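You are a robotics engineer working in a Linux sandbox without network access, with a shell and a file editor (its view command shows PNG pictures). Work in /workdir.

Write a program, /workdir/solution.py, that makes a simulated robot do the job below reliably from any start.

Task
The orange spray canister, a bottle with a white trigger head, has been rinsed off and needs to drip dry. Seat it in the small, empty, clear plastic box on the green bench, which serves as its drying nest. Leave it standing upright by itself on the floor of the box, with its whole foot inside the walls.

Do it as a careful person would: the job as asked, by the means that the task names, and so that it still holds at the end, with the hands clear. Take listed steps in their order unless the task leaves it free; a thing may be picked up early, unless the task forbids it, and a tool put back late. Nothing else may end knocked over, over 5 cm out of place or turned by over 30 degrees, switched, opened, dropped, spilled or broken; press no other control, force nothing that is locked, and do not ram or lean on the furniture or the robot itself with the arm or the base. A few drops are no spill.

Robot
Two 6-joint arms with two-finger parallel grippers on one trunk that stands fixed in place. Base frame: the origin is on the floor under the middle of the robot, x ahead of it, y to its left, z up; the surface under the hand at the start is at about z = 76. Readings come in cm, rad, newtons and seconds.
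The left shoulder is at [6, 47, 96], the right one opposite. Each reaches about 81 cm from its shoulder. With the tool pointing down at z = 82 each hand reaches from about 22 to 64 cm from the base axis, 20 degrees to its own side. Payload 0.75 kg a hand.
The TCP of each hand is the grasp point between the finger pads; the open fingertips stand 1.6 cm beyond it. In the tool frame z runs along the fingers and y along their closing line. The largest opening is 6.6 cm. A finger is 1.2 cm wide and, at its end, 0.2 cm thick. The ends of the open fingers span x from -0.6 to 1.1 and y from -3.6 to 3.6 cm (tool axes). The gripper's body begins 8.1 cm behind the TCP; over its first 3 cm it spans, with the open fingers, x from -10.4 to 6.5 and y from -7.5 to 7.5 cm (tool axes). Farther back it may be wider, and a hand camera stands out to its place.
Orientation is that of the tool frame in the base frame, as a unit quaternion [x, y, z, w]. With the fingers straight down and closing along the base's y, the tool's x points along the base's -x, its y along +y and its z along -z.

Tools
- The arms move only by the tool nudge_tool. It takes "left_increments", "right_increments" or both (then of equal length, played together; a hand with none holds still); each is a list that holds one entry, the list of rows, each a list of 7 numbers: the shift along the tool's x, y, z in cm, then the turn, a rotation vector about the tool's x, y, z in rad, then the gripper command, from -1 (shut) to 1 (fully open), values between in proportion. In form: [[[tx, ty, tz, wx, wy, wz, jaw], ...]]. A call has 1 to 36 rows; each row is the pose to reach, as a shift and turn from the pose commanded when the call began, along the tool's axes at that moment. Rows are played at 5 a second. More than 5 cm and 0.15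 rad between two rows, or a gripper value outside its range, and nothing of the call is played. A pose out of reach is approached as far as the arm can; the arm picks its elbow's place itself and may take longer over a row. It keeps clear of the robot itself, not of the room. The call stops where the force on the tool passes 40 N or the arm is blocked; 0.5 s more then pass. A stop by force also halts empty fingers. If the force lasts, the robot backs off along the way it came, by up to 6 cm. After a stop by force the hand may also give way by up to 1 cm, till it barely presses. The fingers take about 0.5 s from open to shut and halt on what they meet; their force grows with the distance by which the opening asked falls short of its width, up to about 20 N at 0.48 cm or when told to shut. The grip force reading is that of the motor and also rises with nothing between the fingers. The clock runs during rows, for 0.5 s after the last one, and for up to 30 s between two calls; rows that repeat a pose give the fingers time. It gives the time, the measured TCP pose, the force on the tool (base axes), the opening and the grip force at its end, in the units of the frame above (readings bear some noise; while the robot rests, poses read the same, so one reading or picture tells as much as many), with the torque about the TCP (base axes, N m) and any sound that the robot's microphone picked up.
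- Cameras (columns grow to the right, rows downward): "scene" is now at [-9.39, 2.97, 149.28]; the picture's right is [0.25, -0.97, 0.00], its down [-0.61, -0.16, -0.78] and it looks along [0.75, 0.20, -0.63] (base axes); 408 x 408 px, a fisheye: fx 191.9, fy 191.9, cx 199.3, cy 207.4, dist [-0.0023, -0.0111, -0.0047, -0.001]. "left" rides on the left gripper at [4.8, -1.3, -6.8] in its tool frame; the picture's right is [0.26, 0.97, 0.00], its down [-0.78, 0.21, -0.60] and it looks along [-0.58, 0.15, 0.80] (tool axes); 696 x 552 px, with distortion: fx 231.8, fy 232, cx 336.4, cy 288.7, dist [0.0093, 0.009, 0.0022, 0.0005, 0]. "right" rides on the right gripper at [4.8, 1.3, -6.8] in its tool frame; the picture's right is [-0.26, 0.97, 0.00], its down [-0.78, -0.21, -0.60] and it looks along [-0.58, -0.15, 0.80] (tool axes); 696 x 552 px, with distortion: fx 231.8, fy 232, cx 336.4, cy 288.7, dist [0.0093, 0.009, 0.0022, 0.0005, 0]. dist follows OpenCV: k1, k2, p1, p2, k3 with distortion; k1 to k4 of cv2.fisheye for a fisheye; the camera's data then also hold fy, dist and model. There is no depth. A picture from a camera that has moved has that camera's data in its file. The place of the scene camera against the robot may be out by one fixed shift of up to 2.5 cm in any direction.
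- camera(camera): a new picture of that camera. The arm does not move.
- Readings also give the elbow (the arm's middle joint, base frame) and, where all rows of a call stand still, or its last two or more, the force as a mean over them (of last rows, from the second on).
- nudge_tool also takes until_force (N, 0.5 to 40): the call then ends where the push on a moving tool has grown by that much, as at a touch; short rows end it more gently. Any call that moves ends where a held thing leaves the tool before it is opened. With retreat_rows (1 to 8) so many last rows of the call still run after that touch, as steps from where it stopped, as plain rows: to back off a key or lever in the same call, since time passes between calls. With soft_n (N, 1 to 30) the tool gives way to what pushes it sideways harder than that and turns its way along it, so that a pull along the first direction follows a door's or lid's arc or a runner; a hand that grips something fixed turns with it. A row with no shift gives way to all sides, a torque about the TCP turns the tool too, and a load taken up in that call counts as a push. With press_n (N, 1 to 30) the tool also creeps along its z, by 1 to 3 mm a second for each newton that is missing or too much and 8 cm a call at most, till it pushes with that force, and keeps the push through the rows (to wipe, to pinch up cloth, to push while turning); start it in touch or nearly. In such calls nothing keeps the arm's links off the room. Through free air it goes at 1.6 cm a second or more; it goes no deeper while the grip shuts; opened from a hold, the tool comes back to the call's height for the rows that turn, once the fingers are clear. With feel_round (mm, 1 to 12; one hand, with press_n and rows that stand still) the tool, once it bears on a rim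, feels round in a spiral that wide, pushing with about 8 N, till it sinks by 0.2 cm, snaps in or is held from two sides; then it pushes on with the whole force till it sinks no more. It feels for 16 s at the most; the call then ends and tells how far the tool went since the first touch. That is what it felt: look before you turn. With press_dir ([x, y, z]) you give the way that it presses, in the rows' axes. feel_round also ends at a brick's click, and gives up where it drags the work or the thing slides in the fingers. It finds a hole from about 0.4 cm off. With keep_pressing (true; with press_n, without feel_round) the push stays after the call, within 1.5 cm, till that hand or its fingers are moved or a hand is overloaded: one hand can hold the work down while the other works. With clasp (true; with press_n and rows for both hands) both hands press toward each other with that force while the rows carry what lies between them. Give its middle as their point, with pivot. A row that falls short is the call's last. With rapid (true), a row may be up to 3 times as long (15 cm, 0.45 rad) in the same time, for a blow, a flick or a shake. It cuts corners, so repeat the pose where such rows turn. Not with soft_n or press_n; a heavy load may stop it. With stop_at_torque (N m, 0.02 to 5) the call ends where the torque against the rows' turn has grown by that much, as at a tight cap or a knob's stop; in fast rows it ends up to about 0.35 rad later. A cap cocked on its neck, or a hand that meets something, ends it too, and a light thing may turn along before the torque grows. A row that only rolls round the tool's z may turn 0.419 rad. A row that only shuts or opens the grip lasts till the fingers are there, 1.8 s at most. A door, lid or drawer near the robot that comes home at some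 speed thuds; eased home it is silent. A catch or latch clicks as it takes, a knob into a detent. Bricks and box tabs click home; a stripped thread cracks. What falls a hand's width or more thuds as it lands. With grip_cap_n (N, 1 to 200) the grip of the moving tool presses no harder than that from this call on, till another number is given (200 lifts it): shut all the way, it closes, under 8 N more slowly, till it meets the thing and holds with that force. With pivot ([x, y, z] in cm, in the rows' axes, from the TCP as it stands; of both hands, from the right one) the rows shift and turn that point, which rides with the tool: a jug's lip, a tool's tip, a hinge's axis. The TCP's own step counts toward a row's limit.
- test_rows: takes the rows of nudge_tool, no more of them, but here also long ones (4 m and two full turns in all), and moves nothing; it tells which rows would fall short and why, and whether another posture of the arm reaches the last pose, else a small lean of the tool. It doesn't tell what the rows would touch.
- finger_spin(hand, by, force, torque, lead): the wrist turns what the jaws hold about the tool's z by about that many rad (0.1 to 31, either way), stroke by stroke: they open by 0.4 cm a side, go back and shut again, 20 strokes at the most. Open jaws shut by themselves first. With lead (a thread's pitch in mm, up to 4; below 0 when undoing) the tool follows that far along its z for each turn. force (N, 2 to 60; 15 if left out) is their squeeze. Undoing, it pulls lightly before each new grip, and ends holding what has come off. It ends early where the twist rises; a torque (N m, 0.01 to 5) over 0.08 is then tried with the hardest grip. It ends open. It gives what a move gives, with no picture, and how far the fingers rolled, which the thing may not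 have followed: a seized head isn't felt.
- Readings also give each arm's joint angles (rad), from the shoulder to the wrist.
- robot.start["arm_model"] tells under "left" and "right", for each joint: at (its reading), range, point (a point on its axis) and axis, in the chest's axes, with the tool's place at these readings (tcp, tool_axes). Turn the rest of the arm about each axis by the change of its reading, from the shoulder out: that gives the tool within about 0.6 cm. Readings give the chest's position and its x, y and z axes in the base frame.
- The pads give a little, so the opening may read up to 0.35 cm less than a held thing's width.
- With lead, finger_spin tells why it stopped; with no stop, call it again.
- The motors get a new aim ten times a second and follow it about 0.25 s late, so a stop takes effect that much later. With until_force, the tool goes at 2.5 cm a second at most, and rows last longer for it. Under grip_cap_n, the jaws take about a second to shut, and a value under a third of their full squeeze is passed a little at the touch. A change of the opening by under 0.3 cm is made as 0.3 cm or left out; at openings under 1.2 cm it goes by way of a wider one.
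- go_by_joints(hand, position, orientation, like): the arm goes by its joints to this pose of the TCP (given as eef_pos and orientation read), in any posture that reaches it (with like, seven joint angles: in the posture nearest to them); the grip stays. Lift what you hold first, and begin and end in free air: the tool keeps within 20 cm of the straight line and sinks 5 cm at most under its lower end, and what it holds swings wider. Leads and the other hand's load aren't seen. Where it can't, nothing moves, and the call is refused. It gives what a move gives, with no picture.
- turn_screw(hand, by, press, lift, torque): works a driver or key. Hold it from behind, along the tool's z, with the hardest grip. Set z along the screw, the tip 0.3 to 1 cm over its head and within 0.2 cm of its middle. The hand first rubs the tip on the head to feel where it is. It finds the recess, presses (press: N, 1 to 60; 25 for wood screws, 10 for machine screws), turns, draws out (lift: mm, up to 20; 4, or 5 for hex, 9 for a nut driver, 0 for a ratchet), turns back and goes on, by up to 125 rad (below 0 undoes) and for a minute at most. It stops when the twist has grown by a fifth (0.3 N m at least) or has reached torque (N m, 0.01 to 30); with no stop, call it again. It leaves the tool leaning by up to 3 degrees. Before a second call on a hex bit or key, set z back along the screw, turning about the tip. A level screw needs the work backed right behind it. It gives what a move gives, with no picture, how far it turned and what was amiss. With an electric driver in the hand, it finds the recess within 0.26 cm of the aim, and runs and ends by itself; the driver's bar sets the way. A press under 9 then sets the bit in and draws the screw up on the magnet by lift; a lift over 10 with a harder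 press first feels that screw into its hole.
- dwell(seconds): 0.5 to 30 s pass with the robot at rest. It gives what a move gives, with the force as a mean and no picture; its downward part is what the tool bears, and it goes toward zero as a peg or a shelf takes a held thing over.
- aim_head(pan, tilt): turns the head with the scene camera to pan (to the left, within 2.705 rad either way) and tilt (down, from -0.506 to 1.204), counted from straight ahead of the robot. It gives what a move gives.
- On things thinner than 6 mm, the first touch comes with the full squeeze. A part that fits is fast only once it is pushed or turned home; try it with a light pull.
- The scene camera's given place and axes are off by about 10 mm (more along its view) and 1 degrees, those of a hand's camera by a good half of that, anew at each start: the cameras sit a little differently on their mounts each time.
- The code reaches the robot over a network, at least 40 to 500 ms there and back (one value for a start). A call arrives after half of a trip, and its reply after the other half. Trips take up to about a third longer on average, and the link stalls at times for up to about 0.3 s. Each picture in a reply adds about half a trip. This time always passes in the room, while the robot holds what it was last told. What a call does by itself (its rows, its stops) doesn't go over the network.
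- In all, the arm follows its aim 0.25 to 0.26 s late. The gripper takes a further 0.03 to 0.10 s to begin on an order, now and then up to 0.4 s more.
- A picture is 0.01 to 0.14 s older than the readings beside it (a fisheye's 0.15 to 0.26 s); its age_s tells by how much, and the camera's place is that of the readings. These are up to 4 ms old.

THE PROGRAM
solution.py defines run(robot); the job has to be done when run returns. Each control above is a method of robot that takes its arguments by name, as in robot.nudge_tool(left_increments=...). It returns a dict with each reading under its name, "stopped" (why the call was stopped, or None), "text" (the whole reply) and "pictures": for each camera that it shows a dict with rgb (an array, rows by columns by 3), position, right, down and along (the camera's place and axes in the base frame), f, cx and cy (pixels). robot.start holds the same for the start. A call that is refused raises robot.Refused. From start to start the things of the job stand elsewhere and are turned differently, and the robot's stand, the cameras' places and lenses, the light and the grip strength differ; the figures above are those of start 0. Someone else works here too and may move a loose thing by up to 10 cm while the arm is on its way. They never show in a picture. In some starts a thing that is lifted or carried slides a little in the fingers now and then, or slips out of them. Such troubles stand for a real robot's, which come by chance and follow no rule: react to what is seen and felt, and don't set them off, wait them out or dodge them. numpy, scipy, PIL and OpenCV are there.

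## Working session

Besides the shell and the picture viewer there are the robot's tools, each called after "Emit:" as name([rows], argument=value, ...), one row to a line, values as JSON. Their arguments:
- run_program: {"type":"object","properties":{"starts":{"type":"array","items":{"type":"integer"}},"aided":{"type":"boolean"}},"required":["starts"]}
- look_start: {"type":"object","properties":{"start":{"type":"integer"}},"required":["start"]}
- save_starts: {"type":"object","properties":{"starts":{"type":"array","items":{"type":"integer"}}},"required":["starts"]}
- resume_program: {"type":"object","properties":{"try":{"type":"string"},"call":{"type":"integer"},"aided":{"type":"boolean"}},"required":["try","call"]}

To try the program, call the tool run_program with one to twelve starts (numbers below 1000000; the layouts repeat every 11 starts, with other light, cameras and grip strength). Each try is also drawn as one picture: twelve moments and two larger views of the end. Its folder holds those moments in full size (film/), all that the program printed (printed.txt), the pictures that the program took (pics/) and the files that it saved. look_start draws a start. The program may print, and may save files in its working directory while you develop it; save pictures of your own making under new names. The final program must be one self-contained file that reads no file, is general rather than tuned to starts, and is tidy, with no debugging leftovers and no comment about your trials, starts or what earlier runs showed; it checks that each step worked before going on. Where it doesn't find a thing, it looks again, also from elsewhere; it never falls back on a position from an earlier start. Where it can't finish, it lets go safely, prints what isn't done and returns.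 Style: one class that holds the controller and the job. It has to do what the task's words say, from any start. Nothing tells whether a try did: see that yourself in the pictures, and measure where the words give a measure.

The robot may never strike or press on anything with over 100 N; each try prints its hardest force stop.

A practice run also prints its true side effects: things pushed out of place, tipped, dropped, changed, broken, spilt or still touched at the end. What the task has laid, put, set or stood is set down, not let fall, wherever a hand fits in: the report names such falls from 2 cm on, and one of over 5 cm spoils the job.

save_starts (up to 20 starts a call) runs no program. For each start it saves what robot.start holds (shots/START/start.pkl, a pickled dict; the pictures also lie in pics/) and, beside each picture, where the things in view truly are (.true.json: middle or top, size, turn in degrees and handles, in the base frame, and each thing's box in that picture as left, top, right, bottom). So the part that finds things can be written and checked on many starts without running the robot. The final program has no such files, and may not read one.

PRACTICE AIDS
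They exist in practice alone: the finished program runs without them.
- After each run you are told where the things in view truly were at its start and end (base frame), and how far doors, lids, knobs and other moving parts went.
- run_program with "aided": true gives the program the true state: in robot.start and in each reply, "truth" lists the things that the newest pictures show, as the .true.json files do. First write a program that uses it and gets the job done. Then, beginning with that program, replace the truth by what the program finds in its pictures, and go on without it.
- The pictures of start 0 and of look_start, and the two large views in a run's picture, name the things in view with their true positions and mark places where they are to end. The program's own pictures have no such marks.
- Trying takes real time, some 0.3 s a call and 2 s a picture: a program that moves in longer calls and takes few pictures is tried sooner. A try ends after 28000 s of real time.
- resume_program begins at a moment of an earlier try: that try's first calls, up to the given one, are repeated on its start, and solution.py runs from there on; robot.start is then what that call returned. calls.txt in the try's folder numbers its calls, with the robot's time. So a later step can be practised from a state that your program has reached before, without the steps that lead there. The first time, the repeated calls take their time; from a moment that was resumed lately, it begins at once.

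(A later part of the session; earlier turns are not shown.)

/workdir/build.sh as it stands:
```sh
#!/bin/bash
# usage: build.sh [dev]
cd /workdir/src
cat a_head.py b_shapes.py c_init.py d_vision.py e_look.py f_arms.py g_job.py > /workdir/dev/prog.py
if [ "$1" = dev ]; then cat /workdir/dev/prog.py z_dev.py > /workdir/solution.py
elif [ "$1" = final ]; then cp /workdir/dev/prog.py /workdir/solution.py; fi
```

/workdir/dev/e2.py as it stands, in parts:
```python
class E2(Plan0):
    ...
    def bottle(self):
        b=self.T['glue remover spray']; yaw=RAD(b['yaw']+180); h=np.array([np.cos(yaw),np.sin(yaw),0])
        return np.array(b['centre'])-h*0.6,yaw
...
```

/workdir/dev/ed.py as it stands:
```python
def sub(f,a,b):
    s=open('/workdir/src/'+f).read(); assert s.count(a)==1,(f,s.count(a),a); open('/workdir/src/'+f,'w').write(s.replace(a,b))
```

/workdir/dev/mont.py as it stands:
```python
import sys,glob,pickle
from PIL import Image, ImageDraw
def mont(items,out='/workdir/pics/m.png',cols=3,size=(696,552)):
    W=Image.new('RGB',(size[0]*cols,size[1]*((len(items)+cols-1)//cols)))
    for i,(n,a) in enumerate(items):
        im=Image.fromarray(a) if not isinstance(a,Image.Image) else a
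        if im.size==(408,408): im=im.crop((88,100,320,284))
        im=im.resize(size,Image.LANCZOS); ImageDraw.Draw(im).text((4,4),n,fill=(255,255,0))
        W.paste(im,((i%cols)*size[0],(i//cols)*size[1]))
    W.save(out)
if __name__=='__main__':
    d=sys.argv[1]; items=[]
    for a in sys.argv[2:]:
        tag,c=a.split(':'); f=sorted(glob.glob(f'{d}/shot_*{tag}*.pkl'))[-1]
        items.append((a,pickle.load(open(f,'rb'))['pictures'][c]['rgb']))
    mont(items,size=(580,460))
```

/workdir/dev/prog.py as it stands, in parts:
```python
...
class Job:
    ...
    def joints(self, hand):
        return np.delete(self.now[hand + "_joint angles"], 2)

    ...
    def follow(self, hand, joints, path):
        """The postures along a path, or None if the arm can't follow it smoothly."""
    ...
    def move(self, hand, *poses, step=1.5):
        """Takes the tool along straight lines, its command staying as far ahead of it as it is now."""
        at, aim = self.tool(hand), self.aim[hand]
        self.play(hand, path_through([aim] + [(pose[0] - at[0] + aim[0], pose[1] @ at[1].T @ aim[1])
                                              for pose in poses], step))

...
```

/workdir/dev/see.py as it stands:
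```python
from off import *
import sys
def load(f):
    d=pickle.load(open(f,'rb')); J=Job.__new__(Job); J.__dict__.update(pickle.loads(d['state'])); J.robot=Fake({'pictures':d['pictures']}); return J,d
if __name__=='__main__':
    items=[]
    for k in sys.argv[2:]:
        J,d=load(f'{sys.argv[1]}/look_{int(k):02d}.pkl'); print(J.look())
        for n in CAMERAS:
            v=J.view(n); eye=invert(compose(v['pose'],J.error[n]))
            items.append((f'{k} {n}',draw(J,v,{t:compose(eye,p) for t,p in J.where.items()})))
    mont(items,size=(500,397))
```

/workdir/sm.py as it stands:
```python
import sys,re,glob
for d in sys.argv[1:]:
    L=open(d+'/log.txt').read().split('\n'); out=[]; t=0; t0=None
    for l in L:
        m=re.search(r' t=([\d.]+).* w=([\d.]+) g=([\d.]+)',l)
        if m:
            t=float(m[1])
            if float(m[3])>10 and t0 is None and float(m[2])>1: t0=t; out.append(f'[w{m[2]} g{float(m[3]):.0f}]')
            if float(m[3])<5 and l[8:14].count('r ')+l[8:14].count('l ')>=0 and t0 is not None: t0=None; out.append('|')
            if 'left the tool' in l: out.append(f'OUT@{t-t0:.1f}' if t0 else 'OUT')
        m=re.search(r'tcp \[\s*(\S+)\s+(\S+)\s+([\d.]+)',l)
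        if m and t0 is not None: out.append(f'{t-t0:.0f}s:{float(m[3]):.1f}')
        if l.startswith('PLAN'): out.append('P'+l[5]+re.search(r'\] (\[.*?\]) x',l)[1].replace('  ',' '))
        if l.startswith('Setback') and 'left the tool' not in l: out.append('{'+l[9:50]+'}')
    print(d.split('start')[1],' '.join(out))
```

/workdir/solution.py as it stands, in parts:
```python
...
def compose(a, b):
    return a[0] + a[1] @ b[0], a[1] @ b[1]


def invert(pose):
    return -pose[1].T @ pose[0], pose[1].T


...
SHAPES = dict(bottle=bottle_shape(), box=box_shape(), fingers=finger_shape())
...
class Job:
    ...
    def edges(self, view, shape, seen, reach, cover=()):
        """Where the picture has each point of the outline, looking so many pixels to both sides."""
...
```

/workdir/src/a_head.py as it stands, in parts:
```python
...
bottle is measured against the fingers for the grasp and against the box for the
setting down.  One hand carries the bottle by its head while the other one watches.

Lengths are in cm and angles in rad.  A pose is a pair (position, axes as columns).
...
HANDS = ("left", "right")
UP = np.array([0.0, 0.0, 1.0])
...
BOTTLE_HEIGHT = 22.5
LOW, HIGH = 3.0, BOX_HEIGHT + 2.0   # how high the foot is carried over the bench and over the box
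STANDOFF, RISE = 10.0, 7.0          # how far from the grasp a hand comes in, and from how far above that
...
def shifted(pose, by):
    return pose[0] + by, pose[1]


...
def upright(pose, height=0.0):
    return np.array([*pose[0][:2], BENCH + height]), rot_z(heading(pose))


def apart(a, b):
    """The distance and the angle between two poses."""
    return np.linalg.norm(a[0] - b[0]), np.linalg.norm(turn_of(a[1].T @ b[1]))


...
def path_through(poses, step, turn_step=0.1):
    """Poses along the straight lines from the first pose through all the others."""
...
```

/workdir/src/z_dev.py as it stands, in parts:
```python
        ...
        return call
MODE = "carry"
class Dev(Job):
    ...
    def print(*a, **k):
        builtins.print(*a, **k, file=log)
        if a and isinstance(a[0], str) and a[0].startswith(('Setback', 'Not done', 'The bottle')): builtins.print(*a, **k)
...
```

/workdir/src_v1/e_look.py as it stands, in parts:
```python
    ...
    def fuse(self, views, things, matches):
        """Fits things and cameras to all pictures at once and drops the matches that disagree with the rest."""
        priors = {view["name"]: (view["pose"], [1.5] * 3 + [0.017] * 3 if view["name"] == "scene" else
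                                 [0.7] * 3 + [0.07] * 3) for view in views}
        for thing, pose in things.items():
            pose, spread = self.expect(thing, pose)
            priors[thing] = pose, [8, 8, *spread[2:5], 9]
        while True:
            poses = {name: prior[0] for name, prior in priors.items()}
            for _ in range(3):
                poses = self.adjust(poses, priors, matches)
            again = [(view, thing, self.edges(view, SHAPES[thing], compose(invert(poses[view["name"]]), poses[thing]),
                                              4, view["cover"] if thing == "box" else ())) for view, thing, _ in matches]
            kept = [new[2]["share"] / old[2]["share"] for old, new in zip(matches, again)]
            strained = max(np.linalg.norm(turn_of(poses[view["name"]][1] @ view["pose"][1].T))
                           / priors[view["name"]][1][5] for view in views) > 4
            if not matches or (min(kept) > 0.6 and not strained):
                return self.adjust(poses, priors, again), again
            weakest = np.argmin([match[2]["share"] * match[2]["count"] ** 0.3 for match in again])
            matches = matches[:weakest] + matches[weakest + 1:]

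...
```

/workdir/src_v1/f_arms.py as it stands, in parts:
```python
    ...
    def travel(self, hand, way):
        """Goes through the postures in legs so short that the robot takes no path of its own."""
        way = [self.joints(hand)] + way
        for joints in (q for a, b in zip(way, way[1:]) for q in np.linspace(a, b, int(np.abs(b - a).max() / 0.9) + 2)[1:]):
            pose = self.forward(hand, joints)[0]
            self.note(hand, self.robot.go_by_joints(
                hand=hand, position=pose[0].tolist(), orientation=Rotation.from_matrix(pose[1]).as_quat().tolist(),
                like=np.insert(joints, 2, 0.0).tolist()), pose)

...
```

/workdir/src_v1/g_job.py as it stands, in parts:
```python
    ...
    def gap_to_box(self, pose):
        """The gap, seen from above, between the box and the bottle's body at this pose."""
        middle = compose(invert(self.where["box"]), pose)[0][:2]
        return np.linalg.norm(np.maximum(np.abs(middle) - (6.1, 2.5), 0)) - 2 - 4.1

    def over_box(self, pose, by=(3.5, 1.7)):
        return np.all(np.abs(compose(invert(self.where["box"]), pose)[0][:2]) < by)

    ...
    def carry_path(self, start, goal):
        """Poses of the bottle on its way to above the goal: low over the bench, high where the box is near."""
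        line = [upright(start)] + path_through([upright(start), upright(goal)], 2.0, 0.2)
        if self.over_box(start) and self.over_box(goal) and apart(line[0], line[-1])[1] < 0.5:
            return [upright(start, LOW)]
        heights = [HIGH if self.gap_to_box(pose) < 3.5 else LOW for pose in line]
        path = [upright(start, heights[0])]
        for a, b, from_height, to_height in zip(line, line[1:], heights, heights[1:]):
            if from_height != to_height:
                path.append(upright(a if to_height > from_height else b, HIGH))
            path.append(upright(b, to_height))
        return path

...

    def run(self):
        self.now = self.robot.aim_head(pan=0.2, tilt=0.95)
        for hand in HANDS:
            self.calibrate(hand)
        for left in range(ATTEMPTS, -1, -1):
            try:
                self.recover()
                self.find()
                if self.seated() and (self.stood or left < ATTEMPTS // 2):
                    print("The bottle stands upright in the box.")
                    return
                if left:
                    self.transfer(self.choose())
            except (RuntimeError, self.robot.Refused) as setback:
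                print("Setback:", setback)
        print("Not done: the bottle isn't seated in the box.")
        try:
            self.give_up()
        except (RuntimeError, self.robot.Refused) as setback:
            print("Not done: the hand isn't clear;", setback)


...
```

```bash
cd /workdir && ls runs | sed 's/_start.*//' | uniq -c; python3 sm.py runs/00[6-9]_* runs/01*_* 2>&1 | cut -c1-260
```

```text
      1 002
      1 003
      8 004
      3 005
     10 006
      3 007
      8 008
      6 009
      1 010
      1 011
     11 012
     12 013
      6 014
      4 015
10 Pl[ 0.5  0.  -0.87] [w2.38 g33] 3s:20.3 10s:20.3 16s:20.3 23s:20.1 27s:20.5 |
11 Pl[ 0.71 0.  -0.71] [w2.38 g21] 3s:20.4 9s:20.5 15s:20.5 20s:20.5 24s:20.5 29s:20.5 33s:20.5 |
12 Pl[ 1.  0.  -0.09] [w2.38 g33] 3s:20.2 6s:20.9 13s:19.9 17s:20.4 22s:19.6 26s:20.0 |
14 Pl[ 0.5  0.  -0.87] {the bottle isn't where it was} Pl[-0.5  0.  -0.87] [w2.37 g28] 3s:20.0 12s:20.1 18s:20.1 | Pr[ 0.87 0.  -0.5 ] [w2.37 g27] 5s:20.6 11s:20.6 21s:20.8 28s:20.9 34s:20.7 |
15 Pl[ 0.5  0.  -0.87] [w2.37 g34] 3s:20.4 8s:20.4 14s:20.7 19s:20.6 23s:20.6 |
16 Pl[ 0.5  0.  -0.87] [w2.38 g21] | [w2.38 g21] 0s:23.6 OUT@5.6 |
17 Pl[-0.71 0.  -0.71] [w2.37 g33] 3s:20.7 9s:20.8 15s:20.9 20s:20.8 25s:20.8 |
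18 Pl[-0.71 0.  -0.71] [w2.38 g28] 3s:20.1 7s:20.1 13s:20.1 16s:20.1 21s:20.2 25s:20.2 |
20 Pl[-0.71 0.  -0.71] [w2.36 g29] 3s:20.3 7s:20.3 14s:20.4 18s:20.3 21s:20.4 |
21 Pl[ 0.5  0.  -0.87] [w2.36 g33] 2s:20.4 8s:20.4 13s:20.6 16s:20.4 19s:20.5 22s:20.5 |
16 Pl[ 0.98 0.  -0.17] [w2.88 g20] 2s:14.5 6s:14.5 11s:14.6 15s:14.6 19s:14.5 |
6 Pl[ 0.  -0.94 -0.34] [w2.81 g24] 3s:14.8 10s:14.8 13s:14.8 {the held bottle and the box aren't both t} 17s:14.8 20s:14.8 {the held bottle and the box aren't both t} 23s:15.0 28s:14.7 35s:14.9 | Pl[ 0.  -0.94 -0.34] [w2.92 g24] 3s:15.2 8s:15.5 15s:15.6 19s:15
8 Pl[ 0.49 0.85 -0.17] [w2.79 g33] 3s:15.9 10s:16.9 {the bottle has slid in the fingers} 10s:17.0 | [w3.15 g33] 0s:16.6 | {no hand can take the bottle to the box} {no hand can take the bottle to the box} {no hand can take the bottle to the box} {no hand can ta
0 Pl[ 0.94 0.  -0.34] [w3.09 g20] 3s:14.3 11s:14.3 16s:14.4 20s:14.4 24s:14.3 |
2 Pl[-0.94 0.  -0.34] [w2.72 g31] 2s:15.0 7s:14.9 14s:14.9 17s:15.0 24s:15.0 29s:14.9 |
3 Pr[ 0.98 0.  -0.17] [w2.76 g33] 4s:14.8 {the right hand was stopped: stopped in ro} 6s:14.8 9s:14.8 12s:14.8 14s:14.7 17s:14.6 20s:14.6 22s:14.7 25s:14.6 {the bottle doesn't come to stand} 25s:14.7 29s:14.7 {the right hand was stopped: stopped in ro} 32s:14.
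4 Pl[ 0.26 0.  -0.97] [w2.38 g21] 4s:21.6 11s:21.8 15s:21.6 | Pl[ 0.98 0.  -0.17] [w3.06 g21] 3s:14.2 9s:14.3 15s:14.4 18s:14.3 23s:14.4 27s:14.4 |
6 Pl[-0.94 0.  -0.34] [w2.92 g24] 3s:14.6 9s:14.6 15s:14.6 20s:14.6 24s:14.6 |
7 Pl[-0.94 0.  -0.34] [w2.75 g33] 2s:14.8 6s:14.8 12s:14.9 15s:14.9 19s:14.9 22s:14.9 |
8 Pl[-0.26 0.  -0.97] [w2.37 g33] 2s:20.1 7s:20.1 10s:20.2 | Pl[ 0.94 0.  -0.34] [w2.85 g32] 2s:14.5 9s:14.5 13s:14.7 15s:14.8 18s:14.8 21s:14.8 24s:14.8 |
9 Pl[-0.98 0.  -0.17] [w2.75 g32] 2s:14.4 9s:14.5 15s:14.5 17s:14.5 21s:14.6 25s:14.6 |
23 Pl[ 0.98 0.  -0.17] [w2.89 g21] 3s:14.5 10s:14.6 15s:14.6 | Pr[-0.98 0.  -0.17] [w2.77 g22] 3s:14.6 7s:14.5 15s:14.7 20s:14.7 24s:14.7 |
25 Pl[-0.98 0.  -0.17] [w2.7 g32] 1s:14.9 8s:14.8 13s:14.8 | Pr[ 0.98 0.  -0.17] [w2.81 g32] 3s:14.5 7s:14.5 14s:12.3 19s:12.2 23s:12.1 |
27 Pl[ 0.98 0.  -0.17] [w2.8 g29] 3s:14.7 7s:14.6 14s:14.8 18s:14.7 23s:14.7 29s:14.7 34s:14.7 38s:14.7 |
3 Pl[-0.98 0.  -0.17] [w2.76 g32] 1s:14.9 7s:15.2 11s:15.2 | Pr[ 0.98 0.  -0.17] [w2.88 g32] 2s:14.6 6s:14.6 12s:14.6 16s:14.6 19s:14.6 |
30 Pl[-0.26 0.  -0.97] [w2.38 g33] 2s:20.2 8s:20.3 12s:20.3 15s:20.2 | Pl[ 0.94 0.  -0.34] [w2.77 g32] 2s:14.9 9s:14.8 14s:14.9 18s:15.0 22s:14.9 |
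32 Pl[ 0.26 0.  -0.97] [w2.38 g33] 2s:20.2 8s:20.2 11s:20.2 | Pl[ 0.98 0.  -0.17] [w2.81 g32] 1s:14.5 7s:14.7 12s:14.6 16s:14.6 20s:14.6 |
8 Pl[0. 1. 0.] [w2.76 g32] 4s:14.8 9s:14.8 15s:14.9 18s:14.9 23s:14.9 26s:14.9 | Pl[-0.98 0.  -0.17] [w2.82 g33] 2s:14.5 6s:14.5 14s:14.6 17s:14.8 21s:14.8 |
16 {no hand can take the bottle} {no hand can take the bottle} {no hand can take the bottle} {no hand can take the bottle} {no hand can take the bottle} {no hand can take the bottle} {no hand can take the bottle} {no hand can take the bottle} {no hand can take
33 Pl[ 0.94 0.  -0.34] [w2.9 g33] 2s:14.6 9s:14.6 14s:14.7 17s:14.7 21s:14.6 |
34 Pl[ 0.98 0.  -0.17] [w2.9 g21] 3s:14.4 9s:14.4 14s:14.4 | Pr[-0.98 0.  -0.17] [w2.79 g21] 3s:14.6 6s:14.7 13s:14.7 17s:14.7 21s:14.7 |
35 Pl[-0.94 0.  -0.34] [w2.7 g32] 2s:15.1 7s:15.0 14s:15.1 19s:15.1 24s:15.2 |
36 Pl[-0.98 0.  -0.17] [w2.74 g26] 2s:15.8 12s:15.8 17s:15.8 | Pr[ 0.98 0.  -0.17] [w2.67 g27] 4s:14.7 11s:14.8 17s:14.8 21s:14.8 |
37 Pl[ 0.26 0.  -0.97] [w2.36 g30] 3s:20.2 9s:20.2 13s:20.2 | Pl[ 0.98 0.  -0.17] [w2.89 g30] 3s:14.5 9s:14.5 16s:14.7 20s:14.6 24s:14.6 |
38 Pl[ 0.98 0.  -0.17] [w2.85 g26] 2s:14.4 6s:14.4 13s:14.4 19s:14.5 25s:14.5 30s:14.5 34s:14.5 |
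39 Pl[-0.94 0.  -0.34] [w2.84 g32] 3s:14.7 9s:14.8 16s:14.8 21s:14.8 26s:14.8 |
40 Pl[-0.94 0.  -0.34] [w2.77 g32] 3s:14.8 9s:14.8 17s:15.0 23s:14.9 29s:14.9 35s:14.9 |
41 Pl[-0.26 0.  -0.97] [w2.38 g27] 3s:21.9 {the bottle has slid in the fingers} 3s:21.8 6s:21.9 | Pl[ 0.26 0.  -0.97] [w2.38 g28] 2s:20.2 8s:20.2 11s:20.2 | Pl[ 0.98 0.  -0.17] [w2.9 g27] 2s:14.7 7s:15.0 12s:15.2 16s:15.2 20s:15.2 |
42 Pl[-0.98 0.  -0.17] [w2.77 g33] 3s:14.8 {the bottle has slid in the fingers} 3s:14.8 10s:14.9 15s:15.1 19s:12.3 | Pl[ 0.98 0.  -0.17] {the bottle isn't where it was} Pl[-0.26 0.  -0.97] [w2.38 g32] | {the bottle has slid in the fingers} [w2.38 g33] | Pl[-0.
43 Pl[ 0.26 0.  -0.97] [w2.38 g25] 3s:20.1 8s:20.2 11s:20.1 | Pl[ 0.98 0.  -0.17] [w2.89 g25] 1s:14.5 8s:14.6 12s:14.6 16s:14.7 20s:14.7 |
16 Pl[ 0.98 0.  -0.17] [w2.86 g21] 2s:14.5 6s:14.5 11s:15.0 14s:15.0 19s:15.0 23s:15.2 |
41 Pl[-0.94 0.  -0.34] [w2.86 g28] 1s:15.0 9s:15.0 14s:15.0 17s:15.0 | Pl[-0.98 0.  -0.17] [w2.81 g28] 2s:14.4 8s:14.5 16s:15.0 20s:15.0 24s:15.1 28s:15.0 |
42 Pl[-0.98 0.  -0.17] [w2.69 g33] 2s:14.6 8s:14.6 15s:15.0 19s:15.0 22s:14.9 26s:15.0 31s:15.0 |
44 Pl[ 0.85 -0.4 -0.34] [w2.94 g29] 3s:14.7 10s:14.7 15s:14.8 19s:14.8 23s:14.8 |
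48 Pl[ 0.89 -0.42 -0.17] [w2.8 g33] 2s:14.4 7s:14.5 12s:14.6 13s:14.6 17s:14.6 21s:14.6 24s:14.6 |
52 Pl[-0.94 0.  -0.34] [w2.81 g31] 2s:14.9 10s:14.8 16s:14.8 | Pl[-0.94 0.  -0.34] [w2.77 g31] 3s:14.6 10s:14.6 18s:14.5 25s:14.7 31s:15.1 37s:15.1 |
54 Pl[ 0.89 -0.42 -0.17] [w2.85 g33] 3s:15.9 11s:15.8 17s:16.1 21s:16.1 26s:16.1 |
55 Pl[ 0.85 -0.4 -0.34] [w2.84 g30] 2s:14.8 9s:14.8 14s:14.9 18s:14.9 20s:14.9 |
59 Pl[ 0.89 -0.42 -0.17] [w2.89 g31] 3s:14.5 10s:14.6 17s:14.7 20s:14.7 26s:14.8 31s:14.8 |
63 Pl[-0.94 0.  -0.34] [w2.89 g33] 1s:14.7 9s:14.7 14s:14.7 17s:14.7 | Pl[-0.98 0.  -0.17] [w2.78 g32] 1s:14.5 7s:14.5 14s:14.6 20s:14.7 24s:14.6 |
65 Pl[ 0.89 -0.42 -0.17] [w2.9 g33] 2s:14.4 9s:14.4 13s:14.6 15s:14.6 18s:14.6 21s:14.6 |
8 Pl[-0.94 0.  -0.34] [w2.79 g32] 1s:14.6 8s:14.6 14s:14.6 17s:14.7 | Pl[-0.98 0.  -0.17] [w2.79 g32] 2s:14.5 8s:14.4 14s:14.9 17s:14.8 22s:14.9 27s:14.9 32s:14.9 |
66 {AKE bottle [32.23 24.21 75.89] h-65 l0.1 } Pl[ 0.89 0.42 -0.17] {the bottle isn't where it was} Pl[ 0.85 -0.4 -0.34] [w2.87 g31] 3s:14.6 9s:14.6 16s:14.7 19s:14.7 23s:14.6 |
68 {AKE bottle [25.61 21.41 75.87] h-142 l0.4} Pl[ 0.63 0.75 -0.17] {the bottle isn't where it was} Pl[-0.94 0.  -0.34] [w2.74 g22] 3s:14.9 8s:15.0 16s:15.0 21s:15.0 26s:15.1 30s:15.0 |
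70 {AKE bottle [39.89 26.99 75.8 ] h-41 l2.4 } Pl[ 0.89 -0.42 -0.17] {the bottle isn't where it was} Pl[ 0.85 -0.4 -0.34] [w2.88 g33] 2s:14.6 8s:14.6 14s:14.8 17s:14.8 20s:14.9 23s:15.0 |
72 {AKE bottle [33.75 22.36 75.76] h94 l0.8 -} Pl[-0.94 0.  -0.34] {the bottle isn't where it was} Pl[-0.98 0.  -0.17] [w2.7 g21] 2s:14.9 8s:14.9 14s:14.9 18s:14.9 22s:14.9 |
73 {AKE bottle [30.22 15.74 75.92] h160 l1.8 } Pl[-0.98 0.  -0.17] {the bottle isn't where it was} Pl[-0.94 0.  -0.34] [w2.79 g33] 3s:14.7 9s:14.7 17s:14.9 22s:14.7 28s:14.8 33s:14.9 |
75 {AKE bottle [36.24 18.31 75.83] h-175 l0.6} Pl[-0.94 0.  -0.34] {the bottle isn't where it was} Pl[-0.98 0.  -0.17] [w2.64 g33] 3s:14.6 11s:17.9 16s:18.2 26s:18.5 32s:18.7 39s:18.7 45s:18.6 |
77 Pl[ 0.85 -0.4 -0.34] {the bottle isn't where it was} Pl[ 0.94 0.  -0.34] [w2.91 g21] 3s:14.9 {AKE box [32.77 -5.55 76.03] h91 l0.4 -> [} 11s:14.8 16s:14.7 18s:15.1 22s:15.0 25s:15.0 |
79 Pl[-0.94 0.  -0.34] [w2.83 g33] 2s:14.8 {AKE box [33.38 -0.24 76.01] h90 l0.3 -> [} 6s:14.8 13s:14.8 17s:14.9 21s:14.8 |
82 Pl[ 0.98 0.  -0.17] [w2.89 g32] 3s:14.6 {AKE box [33.14  0.6  76.02] h90 l0.3 -> [} 10s:14.6 17s:14.8 20s:15.1 26s:15.2 31s:15.2 |
84 Pl[-0.94 0.  -0.34] [w2.78 g33] 3s:14.8 {AKE box [32.76 -5.33 76.06] h91 l0.3 -> [} 9s:15.0 16s:14.9 21s:15.0 26s:15.0 31s:14.9 |
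```

```bash
cd /workdir/dev && cat off.py | head -40; python3 see.py ../runs/015_start77 1 2 && ls -la ../pics/m.png
```

```text
from prog import *
import pickle,glob,time,json
from mont import mont
np.set_printoptions(precision=2,suppress=True,linewidth=190)
def truth(T):
    b=T['glue remover spray']; x=T['clear lidded box']
    R=rot_z(np.radians(b['yaw']+180))
    return dict(bottle=(np.array(b['centre'])-R@[.65,0,11.25],R),box=(np.array([*x['centre'][:2],76.]),rot_z(np.radians(x['yaw']))))
class Fake:
    def __init__(s,start): s.start=start; s.pics=start['pictures']
    def camera(s,camera): return {'pictures':s.pics}
def job(s):
    d=pickle.load(open(f'/workdir/shots/{s}/start.pkl','rb')); J=Job(Fake(d))
    for h in HANDS: J.calibrate(h)
    return J
def draw(J,view,fits):
    im=view['picture']['rgb'].copy(); s=3; im=cv2.resize(im,None,fx=s,fy=s,interpolation=cv2.INTER_CUBIC); allp=[]
    for thing,seen in fits.items():
        pts,n,k=J.outline(view,SHAPES[thing],seen); px=J.project(view,pts@seen[1].T+seen[0]); allp.append(px[J.in_frame(view,px)])
        for p in px: cv2.circle(im,tuple(np.clip((p+.5)*s,-99,9999).astype(int).tolist()),3 if view['grain']>1 else 1,(255,0,255),-1)
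    allp=np.vstack(allp) if allp else []
    if len(allp):
        lo,hi=allp.min(0)*s,allp.max(0)*s; c=(lo+hi)/2; w=max((hi-lo)[0],(hi-lo)[1]*1.26)*.6+30
        M=np.array([[1,0,w-c[0]],[0,1,w/1.26-c[1]]]); im=cv2.warpAffine(im,M,(int(2*w),int(2*w/1.26)))
    return im
{'bottle': {'right', 'scene'}, 'box': {'right', 'scene', 'left'}}
{'bottle': {'right', 'scene', 'left'}, 'box': {'right', 'scene'}}
-rw-r--r-- 1 agent agent 1272923 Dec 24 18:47 ../pics/m.png
```

View /workdir/pics/m.png

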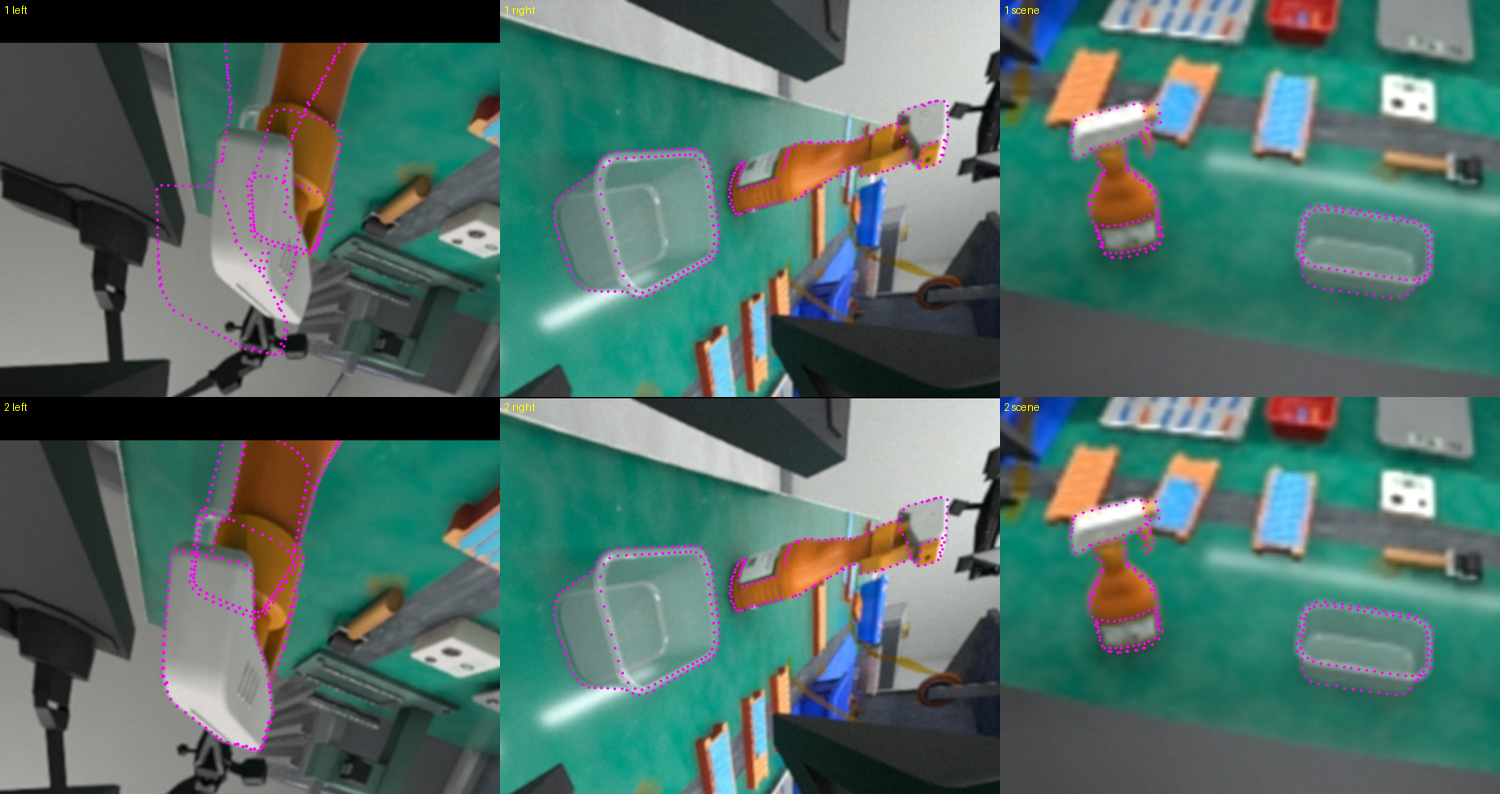

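```bash
cd /workdir/dev && cp -r ../src ../src_v2 && python3 - <<'E'
from ed import sub
sub('a_head.py','''setting down.  One hand carries the bottle by its head while the other one watches.
''','''setting down.  One hand carries the bottle by its neck while the other one watches.
Where no single grasp reaches into the box, the bottle is first stood at a better spot.
After a setback it is stood down safely, looked for anew and taken again.
''')
sub('g_job.py','''        heights = [HIGH if self.gap_to_box(pose) < 3.5 else LOW for pose in line]
''','''        near = 6.5 if self.over_box(goal) else 3.5
        heights = [HIGH if self.gap_to_box(pose) < near else LOW for pose in line]
''')
sub('g_job.py','''    def run(self):
''','''    def stand_back(self):
        """Raises a hand that is still near the bottle."""
        for hand in HANDS:
            tool = self.tool(hand)
            if apart(tool, upright(self.where["bottle"], BOTTLE_HEIGHT))[0] < 1.5 * STANDOFF:
                path = path_through([tool, shifted(tool, STANDOFF * UP)], 2.0)
                while self.follow(hand, self.joints(hand), path) is None:
                    path.pop()
                if path:
                    self.move(hand, path[-1])

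    def run(self):
''')
sub('g_job.py','''                    print("The bottle stands upright in the box.")
''','''                    self.stand_back()
                    print("The bottle stands upright in the box.")
''')
sub('z_dev.py','MODE = "carry"','MODE = "none"')
E
cd .. && ./build.sh dev && awk 'length>120{print FILENAME": "FNR": "length}' src/[a-g]*.py; cd dev; cat t6.py; time python3 t6.py 2>&1 | tail -30
```

```text
src/e_look.py: 43: 121
src/f_arms.py: 132: 123
from off import *
def desc(J,p):
    z=p['pose'][1][:,2]
    return f"| {p['hand'][0]} c{p['cost']:.1f} s{J.strain(p['hand'],p['postures']):.1f} {'H' if p['pose'][0][2]>18 else 'N'} t{np.degrees(np.arccos(-z[2])):.0f} az{np.degrees(np.arctan2(z[1],z[0])):.0f} turn{np.degrees(wrap(heading(p['goal'])-heading(p['start']))):.0f} to{p['goal'][0][:2].round()} cl{min(J.clearance(p['hand'],q,J.obstacles('box')) for q in p['postures']):.1f} "
if __name__=='__main__':
 for s in range(11):
  J=job(s)
  J.where=truth({t['name']:t for t in json.load(open(f'../shots/{s}/pics/000_scene.true.json'))['things']})
  out=f'{s} '; t=time.time(); J.front=min(J.where['box'][0][0]-2,J.where['bottle'][0][0])
  for k in range(2):
    p=J.choose(); out+=desc(J,p)
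    if k==0: w=J.route(p['hand'],p['postures'][0]); out+=f"R{len(w) if w else '-'} {time.time()-t:.1f}s"
    if J.over_box(p['goal']): break
    J.where['bottle']=p['goal']
  print(out)
0 | l c0.4 s0.0 N t70 az-25 turn-26 to[33. -5.] cl4.7 R3 0.2s
1 | l c0.2 s0.0 N t80 az0 turn-54 to[36.  7.] cl3.5 R2 6.5s| r c0.4 s0.0 N t80 az180 turn0 to[ 38. -10.] cl2.6 
2 | l c1.3 s0.9 N t70 az180 turn52 to[33.  0.] cl5.0 R2 0.2s
3 | l c0.1 s0.0 N t80 az180 turn26 to[35.  0.] cl7.5 R3 8.9s| r c0.0 s0.0 N t80 az0 turn0 to[ 43. -15.] cl3.2 
4 | l c0.4 s0.0 N t80 az-25 turn-50 to[33.  0.] cl3.1 R1 0.2s
5 | l c0.0 s0.0 N t80 az0 turn-5 to[33.  0.] cl2.0 R1 0.2s
6 | l c0.1 s0.0 N t70 az180 turn0 to[33. -5.] cl5.0 R3 0.2s
7 | l c1.5 s1.1 N t70 az180 turn-67 to[33. -5.] cl2.7 R2 0.2s
8 | l c0.7 s0.4 N t70 az180 turn-48 to[33. 19.] cl3.6 R2 6.1s| l c0.6 s0.2 N t80 az180 turn-90 to[33.  0.] cl1.9 
9 | l c0.9 s0.5 N t80 az180 turn-96 to[33. -5.] cl2.1 R3 0.2s
10 | l c0.5 s0.0 N t70 az-25 turn-55 to[33.  0.] cl4.3 R1 0.2s
real	0m25.273s
user	0m25.338s
sys	0m0.116s
```

```bash
cd /workdir/dev && python3 - <<'E'
from ed import sub
sub('e_look.py','''            again = [(view, thing, self.edges(view, SHAPES[thing], compose(invert(poses[view["name"]]), poses[thing]),
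                                              4, view["cover"] if thing == "box" else ())) for view, thing, _ in matches]
''','''            again = [(view, thing, self.edges(view, SHAPES[thing], compose(invert(poses[view["name"]]), poses[thing]),
                                              4, view["cover"] if thing == "box" else ()))
                     for view, thing, _ in matches]
''')
sub('f_arms.py','''        for joints in (q for a, b in zip(way, way[1:]) for q in np.linspace(a, b, int(np.abs(b - a).max() / 0.9) + 2)[1:]):
''','''        legs = [np.linspace(a, b, int(np.abs(b - a).max() / 0.9) + 2)[1:] for a, b in zip(way, way[1:])]
        for joints in np.vstack(legs):
''')
E
cd .. && ./build.sh final && awk 'length>120{print FILENAME": "FNR": "length}' solution.py; python3 -m pyflakes solution.py 2>&1 | head; python3 -c "import solution"; wc -l solution.py; grep -n "open(\|print(" solution.py
```

```text
python3.13: No module named pyflakes
1134 solution.py
1120:                    print("The bottle stands upright in the box.")
1125:                print("Setback:", setback)
1126:        print("Not done: the bottle isn't seated in the box.")
1130:            print("Not done: the hand isn't clear;", setback)
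```

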